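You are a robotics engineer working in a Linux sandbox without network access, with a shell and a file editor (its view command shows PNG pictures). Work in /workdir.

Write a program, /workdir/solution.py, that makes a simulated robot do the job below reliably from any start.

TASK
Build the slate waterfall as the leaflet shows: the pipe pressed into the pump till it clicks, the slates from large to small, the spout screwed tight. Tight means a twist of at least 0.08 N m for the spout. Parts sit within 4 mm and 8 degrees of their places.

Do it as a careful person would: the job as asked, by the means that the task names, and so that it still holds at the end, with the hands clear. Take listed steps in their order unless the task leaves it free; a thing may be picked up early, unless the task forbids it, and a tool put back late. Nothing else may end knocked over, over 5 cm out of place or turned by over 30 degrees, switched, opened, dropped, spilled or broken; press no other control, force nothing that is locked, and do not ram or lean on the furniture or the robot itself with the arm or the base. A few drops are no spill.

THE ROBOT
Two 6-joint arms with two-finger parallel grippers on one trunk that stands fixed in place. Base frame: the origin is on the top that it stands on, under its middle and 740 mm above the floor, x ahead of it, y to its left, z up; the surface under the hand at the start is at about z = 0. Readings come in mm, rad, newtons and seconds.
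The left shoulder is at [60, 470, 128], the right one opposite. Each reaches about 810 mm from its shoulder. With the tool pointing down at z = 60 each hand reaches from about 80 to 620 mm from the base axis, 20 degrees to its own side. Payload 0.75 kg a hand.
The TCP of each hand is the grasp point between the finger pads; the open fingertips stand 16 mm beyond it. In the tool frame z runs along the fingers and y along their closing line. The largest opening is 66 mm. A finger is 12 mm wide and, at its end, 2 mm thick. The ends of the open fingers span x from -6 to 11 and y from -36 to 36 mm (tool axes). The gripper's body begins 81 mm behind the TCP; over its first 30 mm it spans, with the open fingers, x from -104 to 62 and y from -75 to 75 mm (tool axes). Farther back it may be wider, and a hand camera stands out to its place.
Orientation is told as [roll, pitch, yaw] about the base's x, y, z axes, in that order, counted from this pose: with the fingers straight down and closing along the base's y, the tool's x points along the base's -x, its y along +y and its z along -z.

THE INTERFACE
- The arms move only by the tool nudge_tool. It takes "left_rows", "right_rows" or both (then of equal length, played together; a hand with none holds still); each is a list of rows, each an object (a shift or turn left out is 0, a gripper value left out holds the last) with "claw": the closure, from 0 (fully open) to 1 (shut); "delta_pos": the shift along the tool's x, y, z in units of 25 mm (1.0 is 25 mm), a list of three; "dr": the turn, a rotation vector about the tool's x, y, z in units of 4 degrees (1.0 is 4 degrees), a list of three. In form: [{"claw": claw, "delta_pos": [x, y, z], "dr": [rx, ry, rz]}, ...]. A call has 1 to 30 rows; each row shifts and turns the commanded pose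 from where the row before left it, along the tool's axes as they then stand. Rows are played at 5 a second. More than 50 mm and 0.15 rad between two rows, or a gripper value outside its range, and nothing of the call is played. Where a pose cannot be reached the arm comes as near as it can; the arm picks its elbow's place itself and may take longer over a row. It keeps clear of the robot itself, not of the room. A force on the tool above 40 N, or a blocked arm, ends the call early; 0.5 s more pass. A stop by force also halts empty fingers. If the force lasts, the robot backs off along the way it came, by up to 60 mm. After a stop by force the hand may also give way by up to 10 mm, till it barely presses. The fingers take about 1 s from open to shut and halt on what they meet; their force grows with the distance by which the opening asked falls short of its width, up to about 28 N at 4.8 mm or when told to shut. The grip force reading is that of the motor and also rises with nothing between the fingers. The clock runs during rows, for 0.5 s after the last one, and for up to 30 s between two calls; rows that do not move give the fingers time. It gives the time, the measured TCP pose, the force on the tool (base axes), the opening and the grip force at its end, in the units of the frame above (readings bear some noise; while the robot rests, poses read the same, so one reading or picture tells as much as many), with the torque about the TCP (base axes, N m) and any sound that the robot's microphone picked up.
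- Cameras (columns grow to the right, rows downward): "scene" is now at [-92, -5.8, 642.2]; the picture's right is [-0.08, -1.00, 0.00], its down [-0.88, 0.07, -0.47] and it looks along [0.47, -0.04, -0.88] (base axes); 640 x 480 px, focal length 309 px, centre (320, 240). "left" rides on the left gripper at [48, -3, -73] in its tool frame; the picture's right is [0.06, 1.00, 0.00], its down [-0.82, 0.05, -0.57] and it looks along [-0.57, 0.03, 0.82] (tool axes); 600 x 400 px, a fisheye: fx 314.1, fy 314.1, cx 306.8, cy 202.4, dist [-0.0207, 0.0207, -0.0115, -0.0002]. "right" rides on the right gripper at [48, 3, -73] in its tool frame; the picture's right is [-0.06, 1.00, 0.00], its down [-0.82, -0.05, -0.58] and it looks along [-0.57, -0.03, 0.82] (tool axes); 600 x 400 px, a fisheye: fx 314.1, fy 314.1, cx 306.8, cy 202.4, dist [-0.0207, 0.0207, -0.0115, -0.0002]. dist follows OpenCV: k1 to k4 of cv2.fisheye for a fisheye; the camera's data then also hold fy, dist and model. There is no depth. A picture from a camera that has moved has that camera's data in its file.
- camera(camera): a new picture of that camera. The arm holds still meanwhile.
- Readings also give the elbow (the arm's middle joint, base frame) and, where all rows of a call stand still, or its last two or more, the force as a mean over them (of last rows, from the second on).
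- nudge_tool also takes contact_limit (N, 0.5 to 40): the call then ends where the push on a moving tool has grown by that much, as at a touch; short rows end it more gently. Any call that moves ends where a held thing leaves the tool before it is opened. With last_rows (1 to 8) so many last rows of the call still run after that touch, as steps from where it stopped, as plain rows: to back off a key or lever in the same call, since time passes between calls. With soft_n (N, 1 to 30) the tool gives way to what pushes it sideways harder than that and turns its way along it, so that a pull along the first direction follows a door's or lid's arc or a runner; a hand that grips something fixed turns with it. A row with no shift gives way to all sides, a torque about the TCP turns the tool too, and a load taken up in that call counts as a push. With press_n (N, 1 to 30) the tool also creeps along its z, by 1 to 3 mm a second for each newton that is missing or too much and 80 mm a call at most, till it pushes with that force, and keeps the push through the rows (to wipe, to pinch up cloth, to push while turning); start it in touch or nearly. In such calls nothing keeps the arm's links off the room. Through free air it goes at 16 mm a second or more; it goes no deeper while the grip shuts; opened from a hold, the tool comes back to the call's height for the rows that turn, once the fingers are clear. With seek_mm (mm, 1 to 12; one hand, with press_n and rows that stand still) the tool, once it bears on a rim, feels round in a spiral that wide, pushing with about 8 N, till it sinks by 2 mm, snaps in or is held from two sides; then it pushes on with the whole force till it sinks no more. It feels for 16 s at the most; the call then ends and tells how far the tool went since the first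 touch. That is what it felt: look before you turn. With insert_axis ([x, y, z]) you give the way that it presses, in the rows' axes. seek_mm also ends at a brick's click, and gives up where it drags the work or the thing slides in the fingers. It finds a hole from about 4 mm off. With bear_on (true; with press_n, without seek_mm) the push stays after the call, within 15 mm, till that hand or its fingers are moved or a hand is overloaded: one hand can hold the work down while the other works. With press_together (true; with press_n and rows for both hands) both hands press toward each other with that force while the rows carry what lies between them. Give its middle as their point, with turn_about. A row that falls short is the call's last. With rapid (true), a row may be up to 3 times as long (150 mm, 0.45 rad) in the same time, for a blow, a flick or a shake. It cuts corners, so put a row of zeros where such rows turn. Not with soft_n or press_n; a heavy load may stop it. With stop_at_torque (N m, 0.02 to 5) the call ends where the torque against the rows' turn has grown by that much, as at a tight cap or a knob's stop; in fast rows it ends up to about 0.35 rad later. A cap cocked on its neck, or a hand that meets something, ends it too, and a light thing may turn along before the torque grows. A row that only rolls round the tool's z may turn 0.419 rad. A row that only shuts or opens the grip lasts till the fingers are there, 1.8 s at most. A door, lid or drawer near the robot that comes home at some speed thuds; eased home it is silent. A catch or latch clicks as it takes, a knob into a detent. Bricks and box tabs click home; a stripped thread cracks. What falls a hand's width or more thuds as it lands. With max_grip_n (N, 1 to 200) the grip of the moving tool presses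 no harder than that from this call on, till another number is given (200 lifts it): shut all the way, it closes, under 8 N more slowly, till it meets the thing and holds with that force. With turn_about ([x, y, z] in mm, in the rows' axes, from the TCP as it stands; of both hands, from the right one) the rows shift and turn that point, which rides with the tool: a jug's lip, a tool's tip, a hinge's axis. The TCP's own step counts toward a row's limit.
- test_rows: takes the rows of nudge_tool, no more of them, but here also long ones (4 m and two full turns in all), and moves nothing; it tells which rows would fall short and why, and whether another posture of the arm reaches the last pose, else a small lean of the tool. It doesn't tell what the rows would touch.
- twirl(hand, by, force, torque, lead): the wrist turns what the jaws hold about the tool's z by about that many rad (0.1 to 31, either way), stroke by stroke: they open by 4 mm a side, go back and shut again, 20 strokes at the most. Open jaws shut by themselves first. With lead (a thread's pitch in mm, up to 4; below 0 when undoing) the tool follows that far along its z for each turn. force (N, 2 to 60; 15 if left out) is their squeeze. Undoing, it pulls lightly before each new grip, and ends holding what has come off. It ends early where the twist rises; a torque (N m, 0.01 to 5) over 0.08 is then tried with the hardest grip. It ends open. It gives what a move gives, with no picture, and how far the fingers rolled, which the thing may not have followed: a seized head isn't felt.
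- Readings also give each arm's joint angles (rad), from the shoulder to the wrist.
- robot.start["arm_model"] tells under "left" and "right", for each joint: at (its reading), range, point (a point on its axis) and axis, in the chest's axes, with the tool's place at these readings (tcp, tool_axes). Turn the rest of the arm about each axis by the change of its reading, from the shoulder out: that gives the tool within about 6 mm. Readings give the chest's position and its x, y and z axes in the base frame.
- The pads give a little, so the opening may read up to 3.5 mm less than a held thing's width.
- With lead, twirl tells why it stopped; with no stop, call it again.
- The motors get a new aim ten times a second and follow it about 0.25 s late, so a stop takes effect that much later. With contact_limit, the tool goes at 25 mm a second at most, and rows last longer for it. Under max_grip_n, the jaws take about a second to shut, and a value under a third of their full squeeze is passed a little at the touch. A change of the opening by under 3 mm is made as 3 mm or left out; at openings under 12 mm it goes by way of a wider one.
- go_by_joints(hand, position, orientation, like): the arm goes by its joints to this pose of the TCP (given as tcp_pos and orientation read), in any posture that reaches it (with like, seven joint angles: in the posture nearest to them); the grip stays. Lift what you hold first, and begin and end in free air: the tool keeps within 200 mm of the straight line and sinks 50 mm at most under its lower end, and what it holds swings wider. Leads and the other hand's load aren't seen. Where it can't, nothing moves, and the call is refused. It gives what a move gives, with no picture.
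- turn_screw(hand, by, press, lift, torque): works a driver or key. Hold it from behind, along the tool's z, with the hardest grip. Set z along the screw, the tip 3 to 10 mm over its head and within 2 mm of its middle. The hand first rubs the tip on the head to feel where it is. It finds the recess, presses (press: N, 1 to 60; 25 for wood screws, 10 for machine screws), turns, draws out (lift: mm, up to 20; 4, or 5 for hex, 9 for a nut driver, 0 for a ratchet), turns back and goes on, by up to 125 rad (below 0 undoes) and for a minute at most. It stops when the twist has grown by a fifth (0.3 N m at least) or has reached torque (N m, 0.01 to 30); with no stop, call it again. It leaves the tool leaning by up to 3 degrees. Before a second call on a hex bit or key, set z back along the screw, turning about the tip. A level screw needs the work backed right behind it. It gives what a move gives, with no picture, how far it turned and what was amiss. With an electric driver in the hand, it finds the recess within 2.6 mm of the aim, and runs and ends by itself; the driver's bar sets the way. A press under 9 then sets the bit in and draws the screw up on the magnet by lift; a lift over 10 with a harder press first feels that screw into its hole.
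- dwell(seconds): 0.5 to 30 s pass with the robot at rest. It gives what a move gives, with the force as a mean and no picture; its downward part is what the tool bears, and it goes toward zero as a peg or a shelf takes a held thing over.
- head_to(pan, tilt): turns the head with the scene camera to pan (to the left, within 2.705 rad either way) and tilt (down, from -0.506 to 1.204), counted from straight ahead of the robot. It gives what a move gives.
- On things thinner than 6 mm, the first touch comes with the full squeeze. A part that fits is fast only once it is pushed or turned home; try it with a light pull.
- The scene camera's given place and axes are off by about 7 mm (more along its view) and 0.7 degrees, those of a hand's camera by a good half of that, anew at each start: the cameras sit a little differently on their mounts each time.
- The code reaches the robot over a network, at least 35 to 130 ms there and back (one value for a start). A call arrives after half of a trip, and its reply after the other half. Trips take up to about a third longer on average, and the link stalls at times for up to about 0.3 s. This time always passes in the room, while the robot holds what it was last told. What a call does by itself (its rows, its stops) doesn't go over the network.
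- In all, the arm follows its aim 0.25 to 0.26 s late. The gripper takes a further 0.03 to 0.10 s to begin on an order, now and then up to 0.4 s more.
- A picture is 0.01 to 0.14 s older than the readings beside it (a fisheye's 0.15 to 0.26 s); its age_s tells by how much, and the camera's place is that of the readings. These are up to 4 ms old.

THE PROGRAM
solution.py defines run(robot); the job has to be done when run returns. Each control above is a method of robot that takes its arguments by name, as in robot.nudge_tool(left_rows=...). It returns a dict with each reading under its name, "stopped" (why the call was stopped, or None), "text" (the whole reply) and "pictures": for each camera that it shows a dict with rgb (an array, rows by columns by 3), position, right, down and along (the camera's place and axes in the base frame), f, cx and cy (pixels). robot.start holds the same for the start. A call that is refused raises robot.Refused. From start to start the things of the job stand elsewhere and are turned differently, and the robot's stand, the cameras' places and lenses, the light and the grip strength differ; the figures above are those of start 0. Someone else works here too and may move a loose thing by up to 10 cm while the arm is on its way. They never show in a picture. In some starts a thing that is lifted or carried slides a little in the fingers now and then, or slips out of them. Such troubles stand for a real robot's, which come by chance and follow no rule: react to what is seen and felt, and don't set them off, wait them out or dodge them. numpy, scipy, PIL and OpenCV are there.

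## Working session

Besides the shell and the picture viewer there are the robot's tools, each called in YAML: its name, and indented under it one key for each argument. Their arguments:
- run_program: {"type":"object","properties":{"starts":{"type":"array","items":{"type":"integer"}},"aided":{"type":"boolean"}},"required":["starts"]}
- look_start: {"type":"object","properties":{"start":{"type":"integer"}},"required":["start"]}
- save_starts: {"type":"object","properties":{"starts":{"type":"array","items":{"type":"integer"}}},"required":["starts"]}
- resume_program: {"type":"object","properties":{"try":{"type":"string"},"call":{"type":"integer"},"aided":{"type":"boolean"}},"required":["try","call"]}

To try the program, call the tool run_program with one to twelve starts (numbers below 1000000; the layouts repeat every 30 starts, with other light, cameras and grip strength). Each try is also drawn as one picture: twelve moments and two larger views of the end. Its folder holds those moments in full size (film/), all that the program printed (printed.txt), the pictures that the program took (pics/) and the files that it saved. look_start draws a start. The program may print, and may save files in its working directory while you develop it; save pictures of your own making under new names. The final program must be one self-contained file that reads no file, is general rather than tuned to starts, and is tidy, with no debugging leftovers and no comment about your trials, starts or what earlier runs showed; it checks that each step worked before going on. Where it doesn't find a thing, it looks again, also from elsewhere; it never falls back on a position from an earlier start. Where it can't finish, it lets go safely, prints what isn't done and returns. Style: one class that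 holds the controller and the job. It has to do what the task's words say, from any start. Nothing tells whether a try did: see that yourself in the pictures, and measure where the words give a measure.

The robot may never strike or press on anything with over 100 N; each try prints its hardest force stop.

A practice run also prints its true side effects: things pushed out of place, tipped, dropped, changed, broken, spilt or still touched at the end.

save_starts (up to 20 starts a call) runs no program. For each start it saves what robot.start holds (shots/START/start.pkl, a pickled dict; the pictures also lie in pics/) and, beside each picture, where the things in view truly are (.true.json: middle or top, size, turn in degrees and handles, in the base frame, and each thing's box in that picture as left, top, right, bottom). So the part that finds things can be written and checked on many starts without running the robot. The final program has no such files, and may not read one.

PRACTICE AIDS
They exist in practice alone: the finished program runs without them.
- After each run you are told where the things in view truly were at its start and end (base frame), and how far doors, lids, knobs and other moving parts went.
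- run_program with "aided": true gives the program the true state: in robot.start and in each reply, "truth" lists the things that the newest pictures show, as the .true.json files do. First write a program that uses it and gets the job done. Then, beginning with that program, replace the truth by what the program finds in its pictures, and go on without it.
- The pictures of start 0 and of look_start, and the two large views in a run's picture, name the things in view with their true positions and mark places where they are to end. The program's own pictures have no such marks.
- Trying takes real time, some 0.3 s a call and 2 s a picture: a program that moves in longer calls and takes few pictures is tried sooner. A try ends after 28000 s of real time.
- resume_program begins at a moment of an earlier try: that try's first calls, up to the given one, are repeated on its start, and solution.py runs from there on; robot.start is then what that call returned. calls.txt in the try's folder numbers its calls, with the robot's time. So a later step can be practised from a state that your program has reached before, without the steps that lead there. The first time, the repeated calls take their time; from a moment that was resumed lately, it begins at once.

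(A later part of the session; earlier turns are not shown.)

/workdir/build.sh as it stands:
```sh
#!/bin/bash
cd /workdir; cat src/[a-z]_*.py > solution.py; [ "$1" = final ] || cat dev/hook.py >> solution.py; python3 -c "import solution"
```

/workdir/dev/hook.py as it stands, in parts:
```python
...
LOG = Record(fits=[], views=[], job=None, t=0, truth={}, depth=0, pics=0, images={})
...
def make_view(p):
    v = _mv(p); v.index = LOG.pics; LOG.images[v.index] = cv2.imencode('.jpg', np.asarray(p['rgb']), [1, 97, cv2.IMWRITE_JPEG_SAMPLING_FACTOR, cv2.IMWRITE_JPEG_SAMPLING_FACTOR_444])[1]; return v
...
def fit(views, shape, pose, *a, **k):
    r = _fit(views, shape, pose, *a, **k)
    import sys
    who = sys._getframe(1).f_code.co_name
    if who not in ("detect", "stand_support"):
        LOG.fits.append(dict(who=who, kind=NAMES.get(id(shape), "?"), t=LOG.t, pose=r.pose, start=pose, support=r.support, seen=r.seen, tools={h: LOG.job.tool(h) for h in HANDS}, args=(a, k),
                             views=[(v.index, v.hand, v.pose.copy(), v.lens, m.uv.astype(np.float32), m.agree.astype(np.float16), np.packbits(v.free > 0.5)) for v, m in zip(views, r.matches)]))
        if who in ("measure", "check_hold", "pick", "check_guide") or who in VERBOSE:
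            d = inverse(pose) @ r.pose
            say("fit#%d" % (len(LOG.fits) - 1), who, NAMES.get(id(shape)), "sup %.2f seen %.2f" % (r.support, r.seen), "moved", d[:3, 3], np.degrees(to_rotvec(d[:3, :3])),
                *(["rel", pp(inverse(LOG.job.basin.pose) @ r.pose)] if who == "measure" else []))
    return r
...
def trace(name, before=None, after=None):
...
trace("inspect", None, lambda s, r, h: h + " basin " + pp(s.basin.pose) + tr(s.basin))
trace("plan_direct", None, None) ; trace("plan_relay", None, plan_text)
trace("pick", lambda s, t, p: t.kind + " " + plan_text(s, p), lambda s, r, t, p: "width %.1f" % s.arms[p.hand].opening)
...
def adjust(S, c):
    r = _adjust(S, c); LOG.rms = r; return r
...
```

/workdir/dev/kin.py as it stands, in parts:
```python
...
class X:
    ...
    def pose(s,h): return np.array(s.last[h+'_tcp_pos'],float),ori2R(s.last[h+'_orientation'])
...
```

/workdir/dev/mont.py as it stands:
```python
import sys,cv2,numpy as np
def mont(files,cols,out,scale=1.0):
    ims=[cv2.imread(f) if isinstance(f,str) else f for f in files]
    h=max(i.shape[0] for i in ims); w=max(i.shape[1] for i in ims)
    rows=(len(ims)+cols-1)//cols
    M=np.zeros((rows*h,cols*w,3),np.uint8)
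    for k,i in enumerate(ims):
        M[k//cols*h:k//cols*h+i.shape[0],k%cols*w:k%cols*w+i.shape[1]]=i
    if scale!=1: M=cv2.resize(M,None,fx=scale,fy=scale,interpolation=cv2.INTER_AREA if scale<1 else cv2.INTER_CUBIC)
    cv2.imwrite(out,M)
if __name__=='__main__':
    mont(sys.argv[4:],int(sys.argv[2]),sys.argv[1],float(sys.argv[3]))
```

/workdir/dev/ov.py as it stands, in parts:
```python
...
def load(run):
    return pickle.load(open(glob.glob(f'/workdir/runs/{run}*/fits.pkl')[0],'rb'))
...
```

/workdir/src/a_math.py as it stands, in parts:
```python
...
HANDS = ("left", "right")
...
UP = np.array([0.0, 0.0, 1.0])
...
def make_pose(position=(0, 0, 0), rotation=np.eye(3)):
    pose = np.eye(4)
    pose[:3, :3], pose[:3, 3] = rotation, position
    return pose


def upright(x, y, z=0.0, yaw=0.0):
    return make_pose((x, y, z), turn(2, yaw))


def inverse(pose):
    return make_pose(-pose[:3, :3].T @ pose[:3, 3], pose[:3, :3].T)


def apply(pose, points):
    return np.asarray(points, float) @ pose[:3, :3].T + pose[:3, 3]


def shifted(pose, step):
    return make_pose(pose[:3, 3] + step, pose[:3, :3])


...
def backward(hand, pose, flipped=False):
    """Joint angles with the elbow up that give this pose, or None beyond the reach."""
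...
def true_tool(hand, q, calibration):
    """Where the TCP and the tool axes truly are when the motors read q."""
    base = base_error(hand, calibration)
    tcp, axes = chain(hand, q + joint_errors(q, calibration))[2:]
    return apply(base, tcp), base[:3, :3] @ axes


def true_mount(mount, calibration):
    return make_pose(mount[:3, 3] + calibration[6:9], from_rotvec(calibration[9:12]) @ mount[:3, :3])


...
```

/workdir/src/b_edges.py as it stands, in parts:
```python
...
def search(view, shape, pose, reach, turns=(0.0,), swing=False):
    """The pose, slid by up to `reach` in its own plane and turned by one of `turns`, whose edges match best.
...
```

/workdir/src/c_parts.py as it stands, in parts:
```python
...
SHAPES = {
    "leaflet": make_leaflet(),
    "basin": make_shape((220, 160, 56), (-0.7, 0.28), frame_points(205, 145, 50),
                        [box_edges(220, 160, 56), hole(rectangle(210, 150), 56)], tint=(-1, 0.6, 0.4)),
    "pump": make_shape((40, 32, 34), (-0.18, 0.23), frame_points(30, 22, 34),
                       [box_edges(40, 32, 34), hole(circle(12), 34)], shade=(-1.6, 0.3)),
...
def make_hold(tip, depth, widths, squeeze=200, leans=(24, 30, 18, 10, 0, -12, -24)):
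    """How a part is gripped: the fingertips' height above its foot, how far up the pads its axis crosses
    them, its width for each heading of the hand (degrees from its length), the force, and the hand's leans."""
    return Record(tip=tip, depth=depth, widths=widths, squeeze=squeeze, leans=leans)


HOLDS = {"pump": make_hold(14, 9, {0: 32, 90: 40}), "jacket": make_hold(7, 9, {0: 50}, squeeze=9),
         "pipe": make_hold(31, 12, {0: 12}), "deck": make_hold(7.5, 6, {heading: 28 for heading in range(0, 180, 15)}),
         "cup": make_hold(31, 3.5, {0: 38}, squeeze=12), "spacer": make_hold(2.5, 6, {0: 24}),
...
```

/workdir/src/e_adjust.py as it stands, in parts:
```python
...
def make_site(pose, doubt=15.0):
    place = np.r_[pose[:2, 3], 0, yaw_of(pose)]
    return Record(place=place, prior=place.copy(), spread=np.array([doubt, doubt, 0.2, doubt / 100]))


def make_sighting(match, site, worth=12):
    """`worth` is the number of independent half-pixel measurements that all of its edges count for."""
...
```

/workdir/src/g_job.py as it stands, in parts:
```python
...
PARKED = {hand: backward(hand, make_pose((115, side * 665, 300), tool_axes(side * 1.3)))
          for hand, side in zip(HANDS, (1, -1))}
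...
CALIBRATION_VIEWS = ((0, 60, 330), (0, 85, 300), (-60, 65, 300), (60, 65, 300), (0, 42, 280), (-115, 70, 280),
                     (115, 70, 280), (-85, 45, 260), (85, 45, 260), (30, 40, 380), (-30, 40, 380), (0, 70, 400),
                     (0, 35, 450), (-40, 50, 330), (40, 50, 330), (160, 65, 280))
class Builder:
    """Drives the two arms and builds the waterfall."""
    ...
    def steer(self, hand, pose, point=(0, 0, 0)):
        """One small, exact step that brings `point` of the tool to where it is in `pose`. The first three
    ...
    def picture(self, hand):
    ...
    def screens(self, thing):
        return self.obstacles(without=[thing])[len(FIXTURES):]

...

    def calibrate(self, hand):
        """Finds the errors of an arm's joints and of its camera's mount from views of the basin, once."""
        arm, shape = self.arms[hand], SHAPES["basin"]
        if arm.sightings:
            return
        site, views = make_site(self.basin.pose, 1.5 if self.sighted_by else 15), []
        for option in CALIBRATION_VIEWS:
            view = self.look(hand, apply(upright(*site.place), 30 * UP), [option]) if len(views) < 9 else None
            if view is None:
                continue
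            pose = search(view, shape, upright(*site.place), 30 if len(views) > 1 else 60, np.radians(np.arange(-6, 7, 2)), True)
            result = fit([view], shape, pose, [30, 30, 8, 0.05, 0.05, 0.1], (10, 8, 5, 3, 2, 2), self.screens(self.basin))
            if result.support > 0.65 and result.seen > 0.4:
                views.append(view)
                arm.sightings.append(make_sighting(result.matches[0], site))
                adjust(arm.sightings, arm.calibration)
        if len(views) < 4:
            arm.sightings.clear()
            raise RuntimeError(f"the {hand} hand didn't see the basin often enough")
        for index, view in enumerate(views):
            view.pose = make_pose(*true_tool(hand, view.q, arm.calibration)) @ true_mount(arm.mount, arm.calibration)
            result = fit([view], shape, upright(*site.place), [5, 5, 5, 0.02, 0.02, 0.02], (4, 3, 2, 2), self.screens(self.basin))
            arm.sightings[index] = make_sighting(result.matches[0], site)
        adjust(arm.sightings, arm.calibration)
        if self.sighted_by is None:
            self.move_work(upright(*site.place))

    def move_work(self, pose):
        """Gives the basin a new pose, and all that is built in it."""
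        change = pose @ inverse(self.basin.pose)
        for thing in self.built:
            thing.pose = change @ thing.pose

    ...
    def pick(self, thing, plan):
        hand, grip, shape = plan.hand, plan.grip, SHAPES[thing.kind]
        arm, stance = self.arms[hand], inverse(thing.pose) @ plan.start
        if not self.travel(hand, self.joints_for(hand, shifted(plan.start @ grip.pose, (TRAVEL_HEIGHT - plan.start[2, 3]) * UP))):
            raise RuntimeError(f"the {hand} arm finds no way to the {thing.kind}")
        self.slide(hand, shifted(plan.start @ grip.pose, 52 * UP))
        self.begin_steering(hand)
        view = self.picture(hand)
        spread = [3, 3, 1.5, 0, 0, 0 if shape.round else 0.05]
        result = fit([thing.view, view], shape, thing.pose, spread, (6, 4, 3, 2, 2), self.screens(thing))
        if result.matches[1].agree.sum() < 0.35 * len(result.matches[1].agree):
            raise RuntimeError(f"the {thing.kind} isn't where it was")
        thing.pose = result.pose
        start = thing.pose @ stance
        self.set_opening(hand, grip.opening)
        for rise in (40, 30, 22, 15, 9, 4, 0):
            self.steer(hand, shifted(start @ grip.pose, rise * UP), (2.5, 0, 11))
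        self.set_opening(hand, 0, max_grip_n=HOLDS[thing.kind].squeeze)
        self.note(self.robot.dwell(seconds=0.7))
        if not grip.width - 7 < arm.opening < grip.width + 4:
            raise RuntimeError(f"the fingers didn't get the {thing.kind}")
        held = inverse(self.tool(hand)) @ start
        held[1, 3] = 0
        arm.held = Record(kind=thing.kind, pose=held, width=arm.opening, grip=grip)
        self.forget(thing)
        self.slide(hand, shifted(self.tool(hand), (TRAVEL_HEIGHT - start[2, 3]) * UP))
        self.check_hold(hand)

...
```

View /workdir/view/a.png

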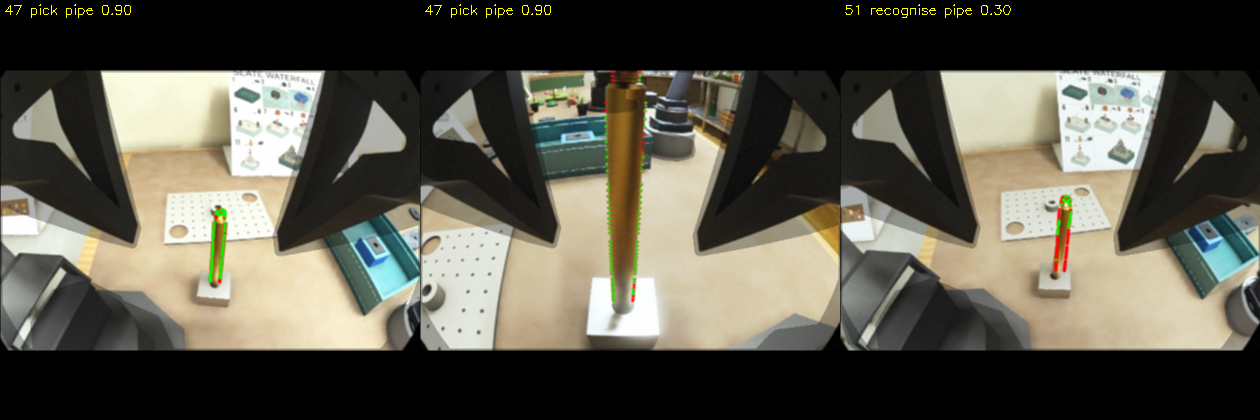

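```bash
cd /workdir && python3 - <<'E'
import re
p='src/c_parts.py'; s=open(p).read()
s=s.replace('"pipe": make_hold(31, 12, {0: 12}),','"pipe": make_hold(31, 12, {0: 12}, leans=(26,)),\n        ')
open(p,'w').write(s)
p='src/g_job.py'; s=open(p).read()
s=s.replace('''        for rise in (40, 30, 22, 15, 9, 4, 0):
            self.steer(hand, shifted(start @ grip.pose, rise * UP), (2.5, 0, 11))
''','''        for rise in (40, 30, 22, 15, 9, 4, 0):
            miss = self.steer(hand, shifted(start @ grip.pose, rise * UP), (2.5, 0, 11))
            if miss[2] > 4 and arm.force[2] > 7:
                raise RuntimeError(f"the fingers met something on their way to the {thing.kind}")
''')
open(p,'w').write(s)
p='dev/hook.py'; s=open(p).read()
s=s.replace('''trace("plan_direct", None, None) ;''','''_inst = Builder.install
def install(s, st):
    if LOG.t > 1500: raise SystemError("too long")
    return _inst(s, st)
_rec = Builder.recover
def recover(s):
    LOG.rec = getattr(LOG, "rec", 0) + 1
    if LOG.rec > MAXREC: raise SystemError("too many recoveries")
    return _rec(s)
MAXREC = 2
Builder.recover = recover
trace("plan_direct", None, None) ;''')
open(p,'w').write(s)
E
./build.sh
```

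```text
(no output)
```

run_program:
  starts: [60]
  aided: true

```text
start 60: the program ran to its end; ended at 85 s after 45 calls; force stops 0; side effects: none; picture: runs/020_start60/film.png
truly, at the start (base frame, mm): waterfall basin middle [178.0, 9.0, 28.0], turned 2.0 degrees; cordless pump middle [396.0, 75.0, 17.0], turned -100.0 degrees; filter jacket middle [35.0, 168.0, 13.0], turned -119.0 degrees; basin deck middle [334.0, 295.0, 11.0], turned -90.0 degrees; largest slate middle [189.0, -203.0, 5.0], turned -84.0 degrees; spacer middle [347.0, -129.0, 7.0], turned -92.0 degrees; large slate middle [414.0, -182.0, 5.0], turned -84.0 degrees; spacer middle [355.0, -453.0, 7.0], turned 47.0 degrees; middle slate middle [386.0, -47.0, 5.0], turned 47.0 degrees; spacer middle [357.0, -303.0, 7.0], turned -123.0 degrees; small slate middle [31.0, -131.0, 5.0], turned -117.0 degrees; spacer middle [438.0, -363.0, 7.0], turned -86.0 degrees; smallest slate middle [276.0, -313.0, 5.0], turned 160.0 degrees; plant cup middle [161.0, -342.0, 33.0], turned -166.0 degrees; plant cup middle [349.0, -509.0, 33.0], turned -8.0 degrees; riser pipe middle [158.0, 322.0, 84.0], turned -101.0 degrees
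truly, at the end (base frame, mm): waterfall basin middle [178.0, 9.0, 28.0], turned 2.0 degrees; cordless pump middle [396.0, 75.0, 17.0], turned -100.0 degrees; filter jacket middle [35.0, 168.0, 13.0], turned -119.0 degrees; basin deck middle [334.0, 295.0, 11.0], turned -90.0 degrees; largest slate middle [189.0, -203.0, 5.0], turned -84.0 degrees; spacer middle [347.0, -129.0, 7.0], turned -92.0 degrees; large slate middle [414.0, -182.0, 5.0], turned -84.0 degrees; spacer middle [355.0, -453.0, 7.0], turned 47.0 degrees; middle slate middle [386.0, -47.0, 5.0], turned 47.0 degrees; spacer middle [357.0, -303.0, 7.0], turned -123.0 degrees; small slate middle [31.0, -131.0, 5.0], turned -117.0 degrees; spacer middle [438.0, -363.0, 7.0], turned -86.0 degrees; smallest slate middle [276.0, -313.0, 5.0], turned 160.0 degrees; plant cup middle [161.0, -342.0, 33.0], turned -166.0 degrees; plant cup middle [349.0, -509.0, 33.0], turned -8.0 degrees; riser pipe middle [158.0, 322.0, 84.0], turned -101.0 degrees
RuntimeError("the basin isn't where it was")
END t=85 cpu=6 pics=14
```

```bash
cd /workdir && ./lg 020; python3 - <<'E'
import pickle,glob
F,I=pickle.load(open(glob.glob('runs/020*/fits.pkl')[0],'rb'))
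for i,f in enumerate(F): print(i,f['who'],f['kind'],round(f['support'],2),round(f['seen'],2),f['pose'][:3,3].round(1))
E
python3 dev/ov.py 020_ 18f 19f 20f
```

```text
  18 survey -> leaflets [array([490.9,  21.8]), array([ 486. , -912.4])] jacket(41,169)0.98 largest(197,-210)0.98 smallest(285,-321)0.95 large(428,-190)0.95 deck(345,296)0.94 middle(400,-51)0.93 pipe(168,327)0.93 cup(168,-352)0.86 spacer(368,-312)0.86 spout(348,-230)0.85 spacer(359,-134)0.83 pump(409,73)0.82 cup(362,-525)0.79 sp
  75 calibrated left [1.53, 2.74, 0.81, 1.0, 1.14, 1.44, 1.26, 1.33, 1.35] [ 0.1 -0.4  0.8  0.7  1.2 -1.9] [ 0.  -4.9 -4.8]
  85 TROUBLE in inspect the basin isn't where it was
0 calibrate basin 0.79 0.72 [169.8   0.    2.6]
1 calibrate basin 0.83 0.74 [178.1  15.7 -12. ]
2 calibrate basin 0.89 0.72 [173.4  21.6  -1.5]
3 calibrate basin 0.79 0.78 [175.7  16.5  -1.6]
4 calibrate basin 0.74 0.79 [174.7  25.    4.5]
5 calibrate basin 0.7 0.7 [172.6  13.6  -0.3]
6 calibrate basin 0.86 0.89 [176.   21.7  -2.5]
7 calibrate basin 0.91 0.85 [173.6  16.7   2.8]
8 calibrate basin 0.69 0.87 [182.4  12.6  -0.6]
9 calibrate basin 0.79 0.72 [176.6  18.7   4.8]
10 calibrate basin 0.81 0.74 [181.1  19.7  -2.5]
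11 calibrate basin 0.76 0.77 [180.8  15.4  -1.5]
12 calibrate basin 0.81 0.79 [180.5  16.3  -1.9]
13 calibrate basin 0.74 0.8 [178.7  17.    2.7]
14 calibrate basin 0.7 0.7 [178.8  15.9  -3.4]
15 calibrate basin 0.87 0.89 [177.7  18.8  -0.2]
16 calibrate basin 0.91 0.85 [176.8  16.6   0.7]
17 calibrate basin 0.73 0.85 [177.1  19.1   6.8]
18 inspect basin 0.26 0.64 [184.5  15.3  -0. ]
19 inspect basin 0.49 0.63 [184.3  15.7   0.4]
20 inspect basin 0.36 0.65 [185.8  16.3   0.5]
```

View /workdir/view/a.png

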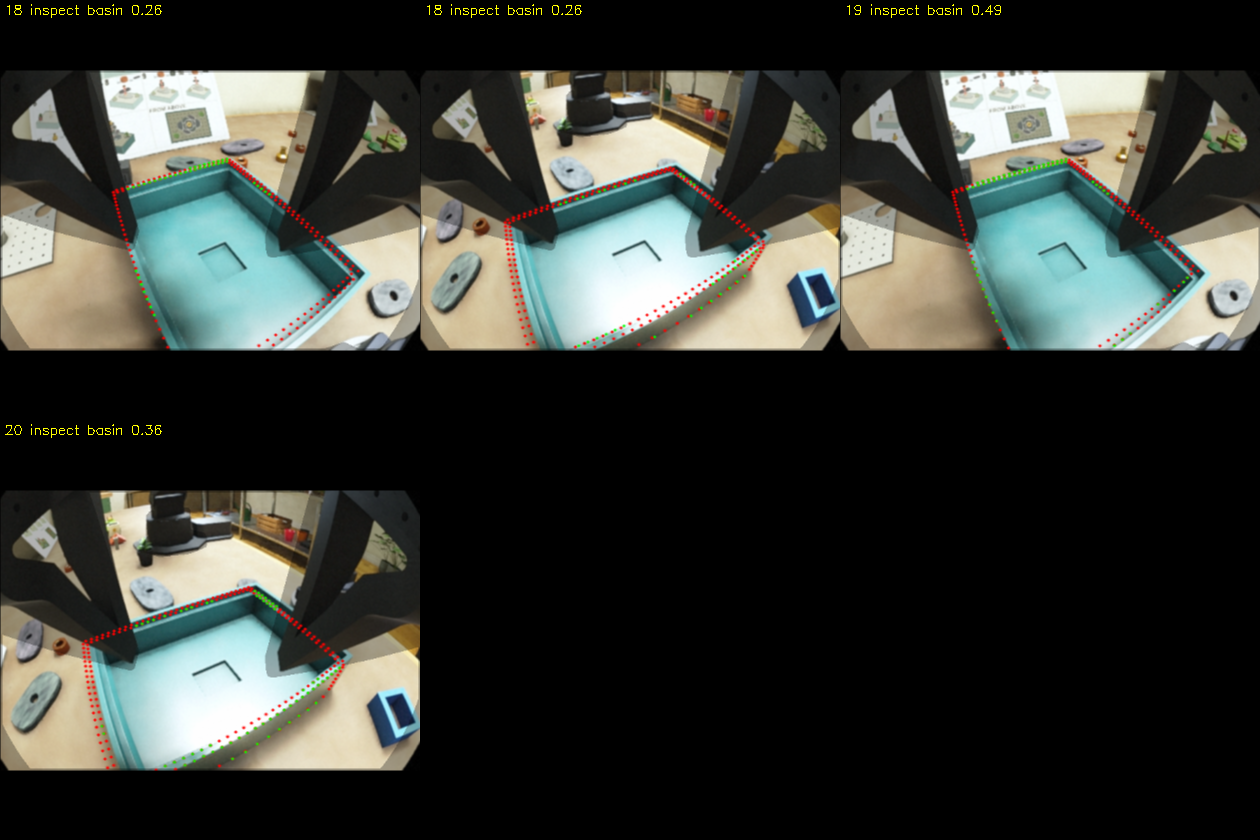

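```bash
cd /workdir && python3 - <<'E'
import pickle,glob,numpy as np
np.set_printoptions(precision=1,suppress=True,linewidth=200)
from scipy.spatial.transform import Rotation as R
for run in ('019','020'):
    F,I=pickle.load(open(glob.glob(f'runs/{run}*/fits.pkl')[0],'rb'))
    for i,f in enumerate(F[:9]): print(run,i,f['t'],round(f['support'],2),round(f['seen'],2),f['pose'][:3,3],np.degrees(R.from_matrix(f['pose'][:3,:3]).as_rotvec()),f['views'][0][2][:3,3], f['start'][:3,3])
E
python3 dev/ov.py 020_ 0f 1f 2f 3f 4f 5f 6f 7f 8f; sed -n 1,46p runs/020*/calls.txt | tr '\n' ';'
```

```text
019 0 29.3 0.82 0.72 [169.2  -0.    2.8] [-1.4  0.2 -0.1] [139.7 171.8 319.7] [170.3   0.8   2.1]
019 1 33.7 0.81 0.74 [179.4  15.9 -12.1] [-0.4 -0.8  0.9] [261.7 101.7 310.1] [183.2  19.8  -4.8]
019 2 38.3 0.89 0.72 [173.9  21.1  -1.3] [0.7 0.7 2.1] [121.8 223.9 219.4] [173.5  21.6  -0.9]
019 3 44.2 0.78 0.75 [174.5  12.7  10.2] [-0.3  0.7  2.3] [269.7   8.5 302.2] [175.   16.5   0.9]
019 4 53.5 0.74 0.76 [175.9  25.9   5.2] [-0.4  0.   1.3] [102.  -33.4 300.6] [179.3  27.    1.8]
019 5 61.6 0.87 0.68 [174.3  12.4  12. ] [-1.6 -0.8  2.4] [346.1  79.8 224.5] [168.4  13.7   6.7]
019 6 67.5 0.87 0.88 [179.2  15.2   4.3] [-0.2 -0.7  3.4] [-23.5 224.1 276.8] [180.4  13.    0.6]
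019 7 72.0 0.9 0.87 [178.2  13.2   0.7] [0.1 0.9 2.8] [252.2 295.9 274.9] [178.9  14.3  -1.2]
019 8 75.9 0.68 0.9 [182.7   8.3  -7.2] [-3.1  0.9  2.1] [144.2 150.5 410.9] [180.3  17.3  -1.5]
020 0 28.8 0.79 0.72 [169.8   0.    2.6] [-1.3  0.1  0. ] [139.6 172.4 319.7] [170.5   0.4   2.5]
020 1 33.2 0.83 0.74 [178.1  15.7 -12. ] [-0.5 -0.6  0.9] [261.7 101.3 310.1] [181.7  19.9  -4.6]
020 2 37.7 0.89 0.72 [173.4  21.6  -1.5] [0.7 0.8 2. ] [120.5 223.8 219.6] [173.   22.2  -1.3]
020 3 43.6 0.79 0.78 [175.7  16.5  -1.6] [-0.3 -0.   1.7] [268.4   7.4 302.7] [174.8  15.4   0.7]
020 4 52.9 0.74 0.79 [174.7  25.    4.5] [-0.3  0.4  0.3] [100.2 -35.8 301. ] [175.2  25.7   1.2]
020 5 60.9 0.7 0.7 [172.6  13.6  -0.3] [-2.  -0.2  2. ] [344.3  79.2 225.4] [173.4  14.3   1.2]
020 6 66.9 0.86 0.89 [176.   21.7  -2.5] [ 1.1 -0.4  2.8] [-27.5 226.2 273. ] [175.6  20.6  -3.7]
020 7 71.5 0.91 0.85 [173.6  16.7   2.8] [-0.5 -0.3  1.7] [249.4 302.4 275.7] [178.5  17.6   1.2]
020 8 75.3 0.69 0.87 [182.4  12.6  -0.6] [-3.1  0.2  1.7] [143.4 155.8 410.9] [182.3  18.8  -0.3]
1 5.4 s nudge_tool;2 10.0 s nudge_tool;3 11.3 s head_to;4 12.4 s dwell;5 12.5 s camera;6 13.9 s head_to;7 15.0 s dwell;8 15.2 s camera;9 16.6 s head_to;10 17.7 s dwell;11 17.8 s camera;12 27.7 s nudge_tool;13 28.8 s dwell;14 28.9 s camera;15 32.1 s nudge_tool;16 33.2 s dwell;17 33.3 s camera;18 36.6 s nudge_tool;19 37.7 s dwell;20 37.8 s camera;21 42.5 s nudge_tool;22 43.6 s dwell;23 43.7 s camera;24 50.4 s nudge_tool;25 51.8 s nudge_tool;26 52.9 s dwell;27 53.0 s camera;28 59.8 s nudge_tool;29 60.9 s dwell;30 61.0 s camera;31 65.7 s nudge_tool;32 66.9 s dwell;33 67.0 s camera;34 70.3 s nudge_tool;35 71.5 s dwell;36 71.5 s camera;37 74.2 s nudge_tool;38 75.3 s dwell;39 75.4 s camera;40 78.5 s nudge_tool;41 79.6 s dwell;42 79.7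 s camera;43 83.5 s nudge_tool;44 84.6 s dwell;45 84.7 s camera;
```

View /workdir/view/a.png

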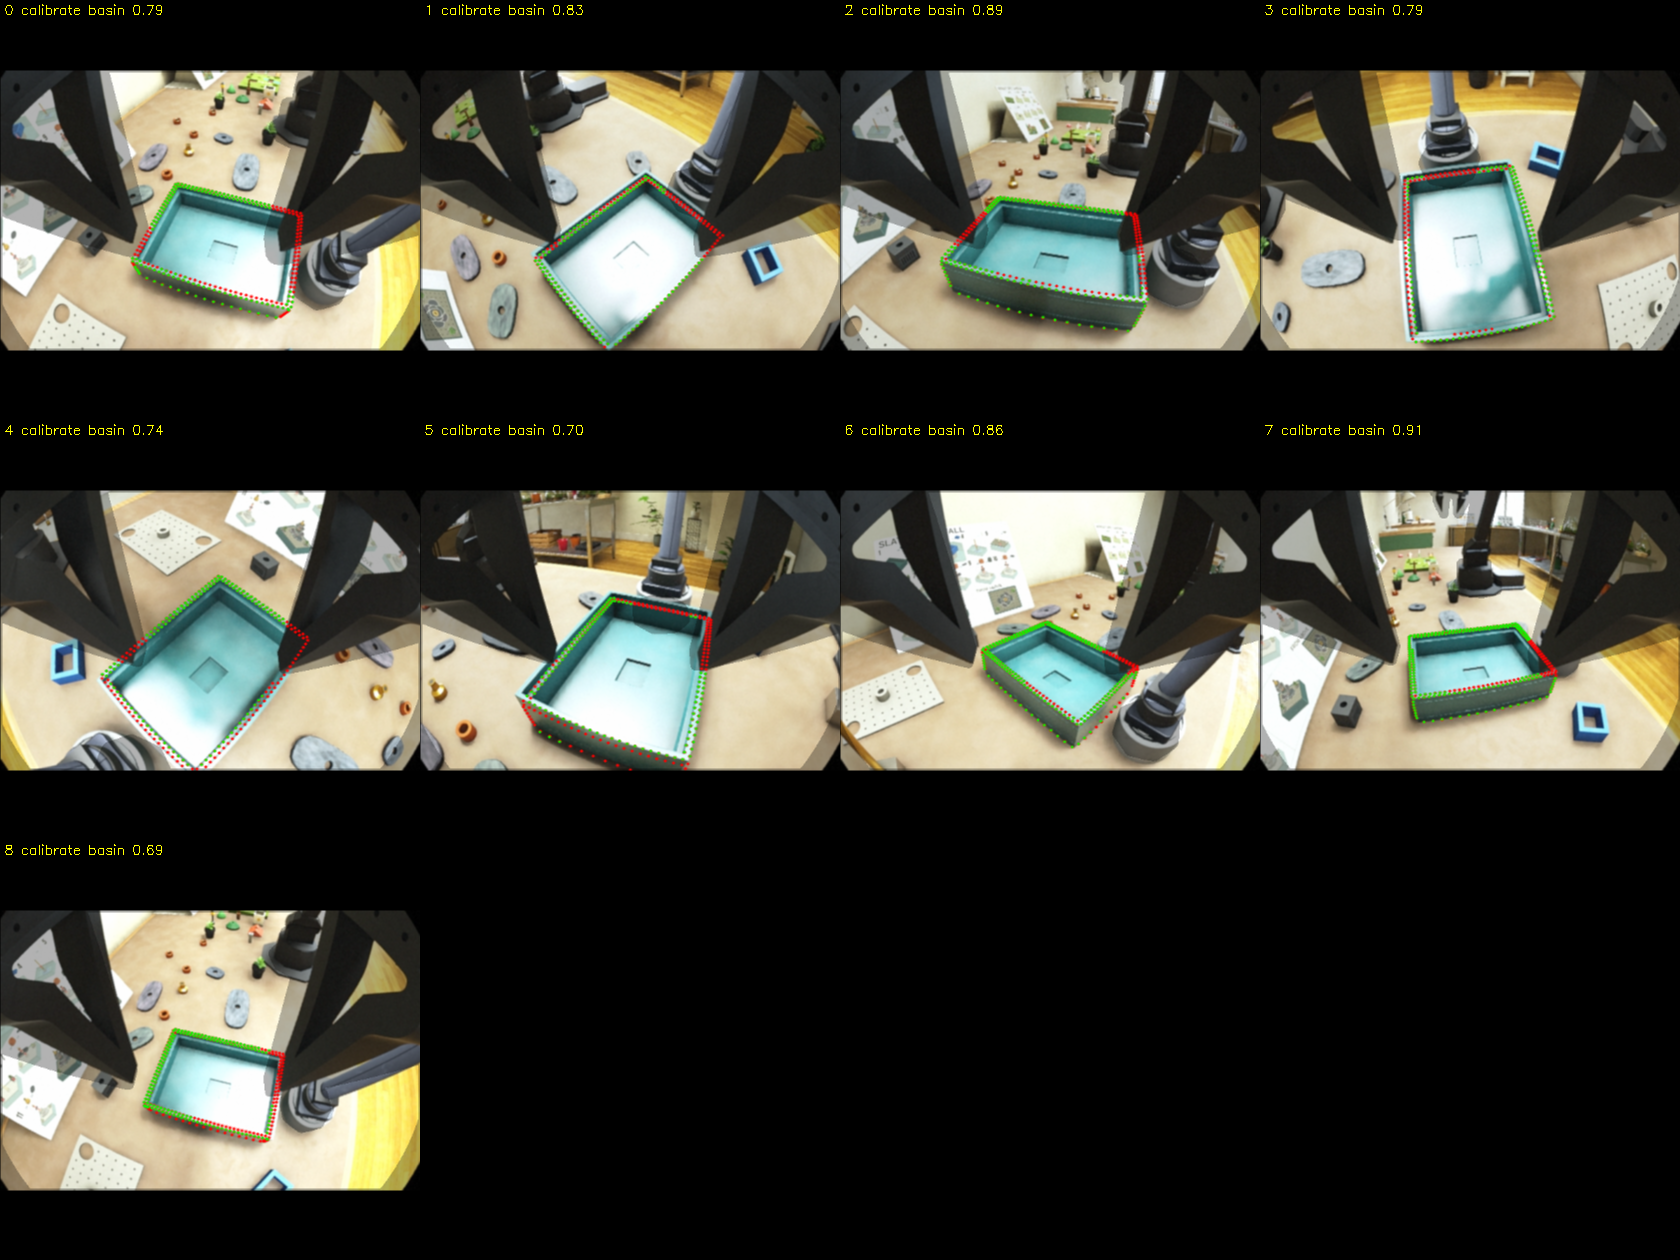

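```bash
cd /workdir && ls runs/020*/pics | head -20; cat runs/020*/pics/*left.json | head -c 700; echo; cat dev/ov.py; sed -n 1,40p dev/lib.py
```

```text
000_left.json
000_left.png
000_right.json
000_right.png
000_scene.json
000_scene.png
007_scene.json
007_scene.png
010_scene.json
010_scene.png
013_scene.json
013_scene.png
017_left.json
017_left.png
021_left.json
021_left.png
024_left.json
024_left.png
028_left.json
028_left.png
{"position": [297.4, 74.4, 292.4], "right": [-0.0546, 0.9983, 0.0179], "down": [0.824, 0.0349, 0.5655], "along": [0.5639, 0.0456, -0.8246], "f": 314.1, "cx": 306.8, "cy": 202.4, "fy": 314.1, "dist": [-0.0207, 0.0207, -0.0115, -0.0002], "model": "fisheye", "age_s": 0.199}{"position": [139.5, 172.6, 319.9], "right": [0.9471, 0.3206, 0.0046], "down": [0.2406, -0.7199, 0.6511], "along": [0.2121, -0.6156, -0.759], "f": 314.1, "cx": 306.8, "cy": 202.4, "fy": 314.1, "dist": [-0.0207, 0.0207, -0.0115, -0.0002], "model": "fisheye", "age_s": 0.214}{"position": [259.6, 98.7, 310.1], "right": [0.73, -0.6829, 0.0295], "down": [-0.5661, -0.5799, 0.586], "along": [-0.383, -0.4445, -0.8098], "f": 314.1, "cx
from lib import *
def load(run):
    return pickle.load(open(glob.glob(f'/workdir/runs/{run}*/fits.pkl')[0],'rb'))
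def mkview(I,v):
    idx,hand,pose,lens,uv,agree,free=v; rgb=blur(cv2.imdecode(I[idx],1).astype(np.float32),0.7)
    return Record(lens=lens,pose=pose,rgb=rgb,tones=tones(rgb),free=np.unpackbits(free).reshape(rgb.shape[:2]).astype(np.float32),hand=hand,fields={})
def tile(I,f,v,size=420,full=False,pose=None):
    V=mkview(I,v); sh=SHAPES[f['kind']]; pose=f['pose'] if pose is None else pose; e=visible_edges(V,sh,pose).uv
    e=e[(e[:,0]>0)&(e[:,0]<600)&(e[:,1]>0)&(e[:,1]<400)]
    c,r=((300,200),300) if full or not len(e) else ((e.max(0)+e.min(0))/2,max(np.ptp(e,axis=0).max()/2+15,40))
    sc=size/2/r; im=cv2.resize(np.uint8(255*np.clip(V.rgb[:,:,::-1]/255,0,1)**.75*(0.7+0.3*V.free[...,None])),None,fx=sc,fy=sc,interpolation=cv2.INTER_CUBIC)
    P=lambda p:(int(((p[0]+.5)*sc-.5)*16),int(((p[1]+.5)*sc-.5)*16))
    for p in e: cv2.circle(im,P(p),14,(0,0,255),-1,cv2.LINE_AA,4)
    for p,a in zip(v[4],v[5]):
        if a>.3: cv2.circle(im,P(p),12,(0,255,0),-1,cv2.LINE_AA,4)
    im=cv2.copyMakeBorder(im,size,size,size,size,cv2.BORDER_CONSTANT); im=cv2.getRectSubPix(im,(size,size),(float(c[0]*sc+size),float(c[1]*sc+size)))
    im=np.ascontiguousarray(im[::-1,::-1]) if V.lens.dist is not None else im
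    cv2.putText(im,f"{f['n']} {f['who']} {f['kind']} {f['support']:.2f}",(4,14),0,.45,(0,255,255)); return im
if __name__=='__main__':
    ims=[]
    for a in sys.argv[1:]:
        if '_' in a: F,I=load(a); continue
        n=int(a.rstrip('f')); f=F[n]; f['n']=n
        ims+=[tile(I,f,v,full=a.endswith('f')) for v in f['views']]
    mont(ims,min(len(ims),4 if len(ims)>6 else 3),'/workdir/view/a.png')
import glob,pickle,sys
sys.path.insert(0,'/workdir/dev')
from mont import mont
for _f in sorted(glob.glob('/workdir/src/[a-z]_*.py')): exec(compile(open(_f).read(),_f,'exec'))
np.set_printoptions(precision=2,suppress=True,linewidth=170)
def truth_of(L):
    T={}
    for l in L:
        for t in l.get('truth',[]): T[(t['name'],tuple(t['centre']))]=t
    return list(T.values())
def tpose(t): return upright(t['centre'][0],t['centre'][1],t['foot_top_z'][0],math.radians(t['yaw']))
def draw(view,items,scale=1,crop=None):
    im=cv2.resize(np.uint8(np.clip(view.rgb[:,:,::-1]*(0.6+0.4*view.free[...,None]),0,255)),None,fx=scale,fy=scale,interpolation=cv2.INTER_CUBIC)
    for shape,pose,col in items:
        for u,v in visible_edges(view,shape,pose)[1]:
            if abs(u)<2000 and abs(v)<2000: cv2.circle(im,(int(((u+.5)*scale-.5)*16),int(((v+.5)*scale-.5)*16)),10,col,-1,cv2.LINE_AA,4)
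    if crop is not None:
        c,r=crop; im=cv2.getRectSubPix(im,(int(2*r*scale),int(2*r*scale)),(float(c[0]*scale),float(c[1]*scale)))
    return np.ascontiguousarray(im[::-1,::-1]) if view.lens.dist is not None else im
def read_pose(r,h):
    return make_pose(r[h+'_tcp_pos'],Rotation.from_euler('xyz',r[h+'_orientation']).as_matrix()@TOOL_DOWN)
def handview(l,mounts={}):
    h=list(l['pictures'])[0]; v=make_view(l['pictures'][h]); r=l['read']; P=read_pose(r,h)
    v.hand=h; v.mount=inverse(P)@v.pose; v.nominal=v.pose.copy()
    qj=np.delete(np.array(r[h+'_joint angles']),2)*JOINT_SIGN[h]
    c=[backward(h,P,f) for f in(False,True)]; v.q=min(c,key=lambda q:norm(q-qj)) if c[0] is not None else qj; v.qj=qj; v.width=r[h+'_grip_width']
    return v
def setcal(v,cal): v.pose=make_pose(*true_tool(v.hand,v.q,cal))@true_mount(v.mount,cal); return v
KIND={'waterfall basin':'basin','cordless pump':'pump','filter jacket':'jacket','basin deck':'deck','riser pipe':'pipe','plant cup':'cup'}
def kind(n): return KIND.get(n,n)
def draw(view,items,scale=1,crop=None,gamma=1):
    im=cv2.resize(np.uint8(255*np.clip(view.rgb[:,:,::-1].astype(np.float32)/255,0,1)**gamma*(0.6+0.4*view.free[...,None])),None,fx=scale,fy=scale,interpolation=cv2.INTER_CUBIC)
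    for shape,pose,col in items:
        for u,v in visible_edges(view,shape,pose).uv:
            if abs(u)<2000 and abs(v)<2000: cv2.circle(im,(int(((u+.5)*scale-.5)*16),int(((v+.5)*scale-.5)*16)),10,col,-1,cv2.LINE_AA,4)
    if crop is not None:
        c,r=crop; im=cv2.getRectSubPix(im,(int(2*r*scale),int(2*r*scale)),(float(c[0]*scale),float(c[1]*scale)))
    return np.ascontiguousarray(im[::-1,::-1]) if view.lens.dist is not None else im
```

```bash
cd /workdir && python3 - <<'E'
p='src/g_job.py'; s=open(p).read()
a=s.index('    def calibrate(self, hand):'); b=s.index('    def move_work(self, pose):')
s=s[:a]+'''    def sight_basin(self, view, pose, reach):
        """The best fit of the basin near this pose, in a view whose own pose is in doubt."""
        shape, results = SHAPES["basin"], []
        for share in (-0.045, -0.015, 0.015, 0.045):
            start = shifted(pose, share * (pose[:3, 3] - view.pose[:3, 3]))
            start = search(view, shape, start, reach, np.radians(np.arange(-6, 7, 2)), True)
            results.append(fit([view], shape, start, [30, 30, 15, 0.05, 0.05, 0.1], (6, 4, 3, 2, 2), self.screens(self.basin)))
        return max(results, key=lambda result: result.support)

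    def repose(self, view):
        """Gives a hand's view the pose that follows from the calibration as it now stands."""
        arm = self.arms[view.hand]
        view.pose = make_pose(*true_tool(view.hand, view.q, arm.calibration)) @ true_mount(arm.mount, arm.calibration)

    def calibrate(self, hand):
        """Finds the errors of an arm's joints and of its camera's mount from views of the basin, once."""
        arm = self.arms[hand]
        if arm.sightings:
            return
        site, views, sightings = make_site(self.basin.pose, 1.5 if self.sighted_by else 15), [], []
        arm.calibration[:] = 0
        for option in CALIBRATION_VIEWS:
            view = self.look(hand, apply(upright(*site.place), 30 * UP), [option]) if len(views) < 9 else None
            result = view and self.sight_basin(view, upright(*site.place), 30 if len(views) > 1 else 60)
            if result and result.support > 0.62 and result.seen > 0.4:
                views.append(view)
                sightings.append(make_sighting(result.matches[0], site))
                adjust(sightings, arm.calibration)
        for index, view in enumerate(views):
            self.repose(view)
            result = fit([view], SHAPES["basin"], upright(*site.place), [5, 5, 5, 0.02, 0.02, 0.02], (4, 3, 2, 2), self.screens(self.basin))
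            if result.support > 0.62:
                sightings[index] = make_sighting(result.matches[0], site)
        while len(sightings) >= 6:
            errors = adjust(sightings, arm.calibration)
            if max(errors) < 0.7:
                arm.sightings = sightings
                if self.sighted_by is None:
                    self.move_work(upright(*site.place))
                return
            del sightings[np.argmax(errors)]
        arm.calibration[:] = 0
        self.basin.lost = True
        raise RuntimeError(f"the {hand} hand's views of the basin don't agree")

'''+s[b:]
s=s.replace('''            view.pose = make_pose(*true_tool(hand, view.q, arm.calibration)) @ true_mount(arm.mount, arm.calibration)
        self.sighted_by''','''            self.repose(view)
        self.sighted_by''')
open(p,'w').write(s)
E
cat > dev/t30.py <<'E'
from ov import *
import json
from PIL import Image
def offline(run,hand='left'):
    F,I=load(run); f=next(f for f in F if f['who'] in('calibrate','sight_basin') and f['views'][0][1]==hand)
    mount=inverse(f['tools'][hand])@f['views'][0][2]
    files=sorted(glob.glob(f'/workdir/runs/{run}*/pics/*_{hand}.json'))[1:10]
    B=Builder.__new__(Builder); B.leaflets=[];B.loose=[];B.sighted_by=None
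    B.basin=Record(kind='basin',pose=upright(185,5,0,0.03)); B.built=[B.basin]
    B.arms={h:Record(calibration=np.zeros(19),sightings=[],held=None,q=PARKED[h],opening=66,mount=mount) for h in HANDS}
    def look(h,point,opt):
        if not files: return None
        fn=files.pop(0); p=json.load(open(fn)); p['rgb']=np.array(Image.open(fn[:-4]+'png').convert('RGB'))
        B.arms[h].q=backward(h,make_view(p).pose@inverse(mount)); B.robot=Record(camera=lambda camera:{'pictures':{h:p}})
        return B.picture(h)
    B.look=look
    sb=B.sight_basin
    def s2(*a):
        r=sb(*a); print('%.2f'%r.support,end=' '); return r
    B.sight_basin=s2
    B.calibrate(hand); a=B.arms[hand]
    print('\n',run,np.round(adjust(a.sightings,a.calibration),2),np.degrees(a.calibration[:6]),a.calibration[6:9],B.basin.pose[:2,3])
import time
for run in sys.argv[1:]:
    t=time.time(); offline(run); print(time.time()-t)
E
cd dev && python3 t30.py 017_ 018_ 019_ 020_
```

```text
Traceback (most recent call last):
  File "/workdir/dev/t30.py", line 25, in <module>
    t=time.time(); offline(run); print(time.time()-t)
                   ~~~~~~~^^^^^
  File "/workdir/dev/t30.py", line 6, in offline
    mount=inverse(f['tools'][hand])@f['views'][0][2]
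                  ~^^^^^^^^^
KeyError: 'tools'
```

```bash
cd /workdir/dev && python3 t30.py 019_ 020_
```

```text
0.82 0.89 0.88 0.95 0.96 0.85 0.86 0.88 0.72 
 019_ [0.36 0.36 0.39 0.24 0.31 0.36 0.38 0.42 0.31] [ 0.17 -0.   -0.18  0.68  1.43 -1.79] [ 0.14 -0.26  0.98] [178.3   11.57]
2.475564479827881
0.79 0.89 0.89 0.95 0.95 0.84 0.86 0.90 0.71 
 020_ [0.29 0.41 0.38 0.26 0.33 0.31 0.44 0.44 0.27] [ 0.17 -0.01 -0.23  0.69  1.38 -1.85] [ 0.25 -0.3   1.61] [178.39  11.36]
2.1072752475738525
```

```bash
cd /workdir && sed -i 's/if who not in ("detect", "stand_support"):/if who not in ("detect", "stand_support") and (who != "sight_basin" or r.support > 0.75):/' dev/hook.py && ./build.sh
```

```text
(no output)
```

run_program:
  starts: [60]
  aided: true

```text
start 60: the program ran to its end; ended at 215 s after 135 calls; force stops 0; side effects: none; picture: runs/021_start60/film.png
truly, at the start (base frame, mm): waterfall basin middle [178.0, 9.0, 28.0], turned 2.0 degrees; cordless pump middle [396.0, 75.0, 17.0], turned -100.0 degrees; filter jacket middle [35.0, 168.0, 13.0], turned -119.0 degrees; basin deck middle [334.0, 295.0, 11.0], turned -90.0 degrees; largest slate middle [189.0, -203.0, 5.0], turned -84.0 degrees; spacer middle [347.0, -129.0, 7.0], turned -92.0 degrees; large slate middle [414.0, -182.0, 5.0], turned -84.0 degrees; spacer middle [355.0, -453.0, 7.0], turned 47.0 degrees; middle slate middle [386.0, -47.0, 5.0], turned 47.0 degrees; spacer middle [357.0, -303.0, 7.0], turned -123.0 degrees; small slate middle [31.0, -131.0, 5.0], turned -117.0 degrees; spacer middle [438.0, -363.0, 7.0], turned -86.0 degrees; smallest slate middle [276.0, -313.0, 5.0], turned 160.0 degrees; plant cup middle [161.0, -342.0, 33.0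], turned -166.0 degrees; plant cup middle [349.0, -509.0, 33.0], turned -8.0 degrees; riser pipe middle [158.0, 322.0, 84.0], turned -101.0 degrees
truly, at the end (base frame, mm): waterfall basin middle [178.0, 9.0, 28.0], turned 2.0 degrees; cordless pump middle [178.0, 9.0, 23.0], turned 2.0 degrees; filter jacket middle [168.0, 8.0, 39.0], turned 3.0 degrees; basin deck middle [334.0, 295.0, 11.0], turned -90.0 degrees; largest slate middle [189.0, -203.0, 5.0], turned -84.0 degrees; spacer middle [347.0, -129.0, 7.0], turned -92.0 degrees; large slate middle [414.0, -182.0, 5.0], turned -84.0 degrees; spacer middle [355.0, -453.0, 7.0], turned 47.0 degrees; middle slate middle [386.0, -47.0, 5.0], turned 47.0 degrees; spacer middle [357.0, -303.0, 7.0], turned -123.0 degrees; small slate middle [31.0, -131.0, 5.0], turned -117.0 degrees; spacer middle [438.0, -363.0, 7.0], turned -86.0 degrees; smallest slate middle [276.0, -313.0, 5.0], turned 160.0 degrees; plant cup middle [161.0, -342.0, 33.0], turned -166.0 degrees; plant cup middle [349.0, -509.0, 33.0], turned -8.0 degrees; riser pipe middle [158.0, 322.0, 84.0], turned -101.0 degrees
SystemError("the jacket isn't seen in its place")
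END t=215 cpu=10 pics=28
```

```bash
cd /workdir && ./lg 021 | sed -n '/== pipe/,$p' | head -90
```

```text
(no output)
```

```bash
cd /workdir && ./lg 021 | sed -n '/== jacket/,$p' | head -90; ls runs/021*/film
```

```text
 145 install ======== jacket
 149 confirm -> True left jacket (35.0 168.6 -0.0 y61.6 t0.0) 1.98 #41 true filter jacket [35.0, 168.0, 13.0] y-119
 149 pick jacket left lean 18 w 50 cost 1.6 from (35.0 168.6 -0.0 y-118.4 t0.0) to (178.5 10.8 12.0 y2.4 t0.0)
 154 fit#42 pick jacket sup 0.77 seen 0.98 moved [1.1 0.3 0. ] [0.  0.  0.1]
 161 steps 54:0.1,2.3,-0.4|2 44:0.3,0.9,-0.8|2 36:-1.3,-1.4,-0.1|2 29:0.2,0.5,-0.6|2 23:0.4,0.1,-0.4|3 18:0.0,-0.4,0.1|2 14:-0.3,0.8,0.6|2
 168 fit#43 check_hold jacket sup 0.96 seen 0.61 moved [ 0.2 -0.3  0.2] [ 0.2 -0.4 -0.6]
 168 pick -> width 49.5
 168 place left
 176 fit#44 check_hold jacket sup 0.96 seen 0.82 moved [-0.1 -0.  -0. ] [-0.1 -0.2  0.2]
 179 fit#45 check_hold jacket sup 0.93 seen 0.82 moved [0.1 0.1 0.1] [ 0.1 -0.3  0.1]
 179 fit#46 check_guide pump sup 0.87 seen 0.38 moved [ 0.3 -0.1 -0. ] [0.  0.  0.1]
 185 lower -> 32.3 60:-0.8,1.7,-3.2|2 54:1.4,0.3,-0.7|2 49:1.8,0.1,0.0|2 45:-1.2,-0.3,0.0|2 42:-2.2,-0.2,0.6|2 39:-0.9,-0.5,0.4|5 34:-0.2,-0.8,2.9|5 29:-0.4,-0.7,3.3|11
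 202 REPLY nudge_tool None ['the left tool went since the first touch: [-2.7, 0.1, -14.0]']
 215 fit#50 measure pump sup 0.00 seen 0.00 moved [ 0.  0. -0.] [0. 0. 0.] rel (0.7 -0.3 6.1 y0.5 t0.5)
 215 fit#51 measure jacket sup 0.26 seen 1.00 moved [ 2.  -2.7  0.2] [-0.2 -0.  -2.6] rel (-0.7 -4.2 18.2 y-0.6 t1.4)
 215 inspect -> left basin (178.2 11.1 -0.1 y2.1 t0.0) true waterfall basin [178.0, 9.0, 28.0] y2
00_0s.png
01_13s.png
02_28s.png
03_39s.png
04_58s.png
05_79s.png
06_97s.png
07_118s.png
08_140s.png
09_156s.png
10_184s.png
11_215s.png
```

```bash
cd /workdir && python3 dev/ov.py 021_ 43 45 46 51
```

```text
(no output)
```

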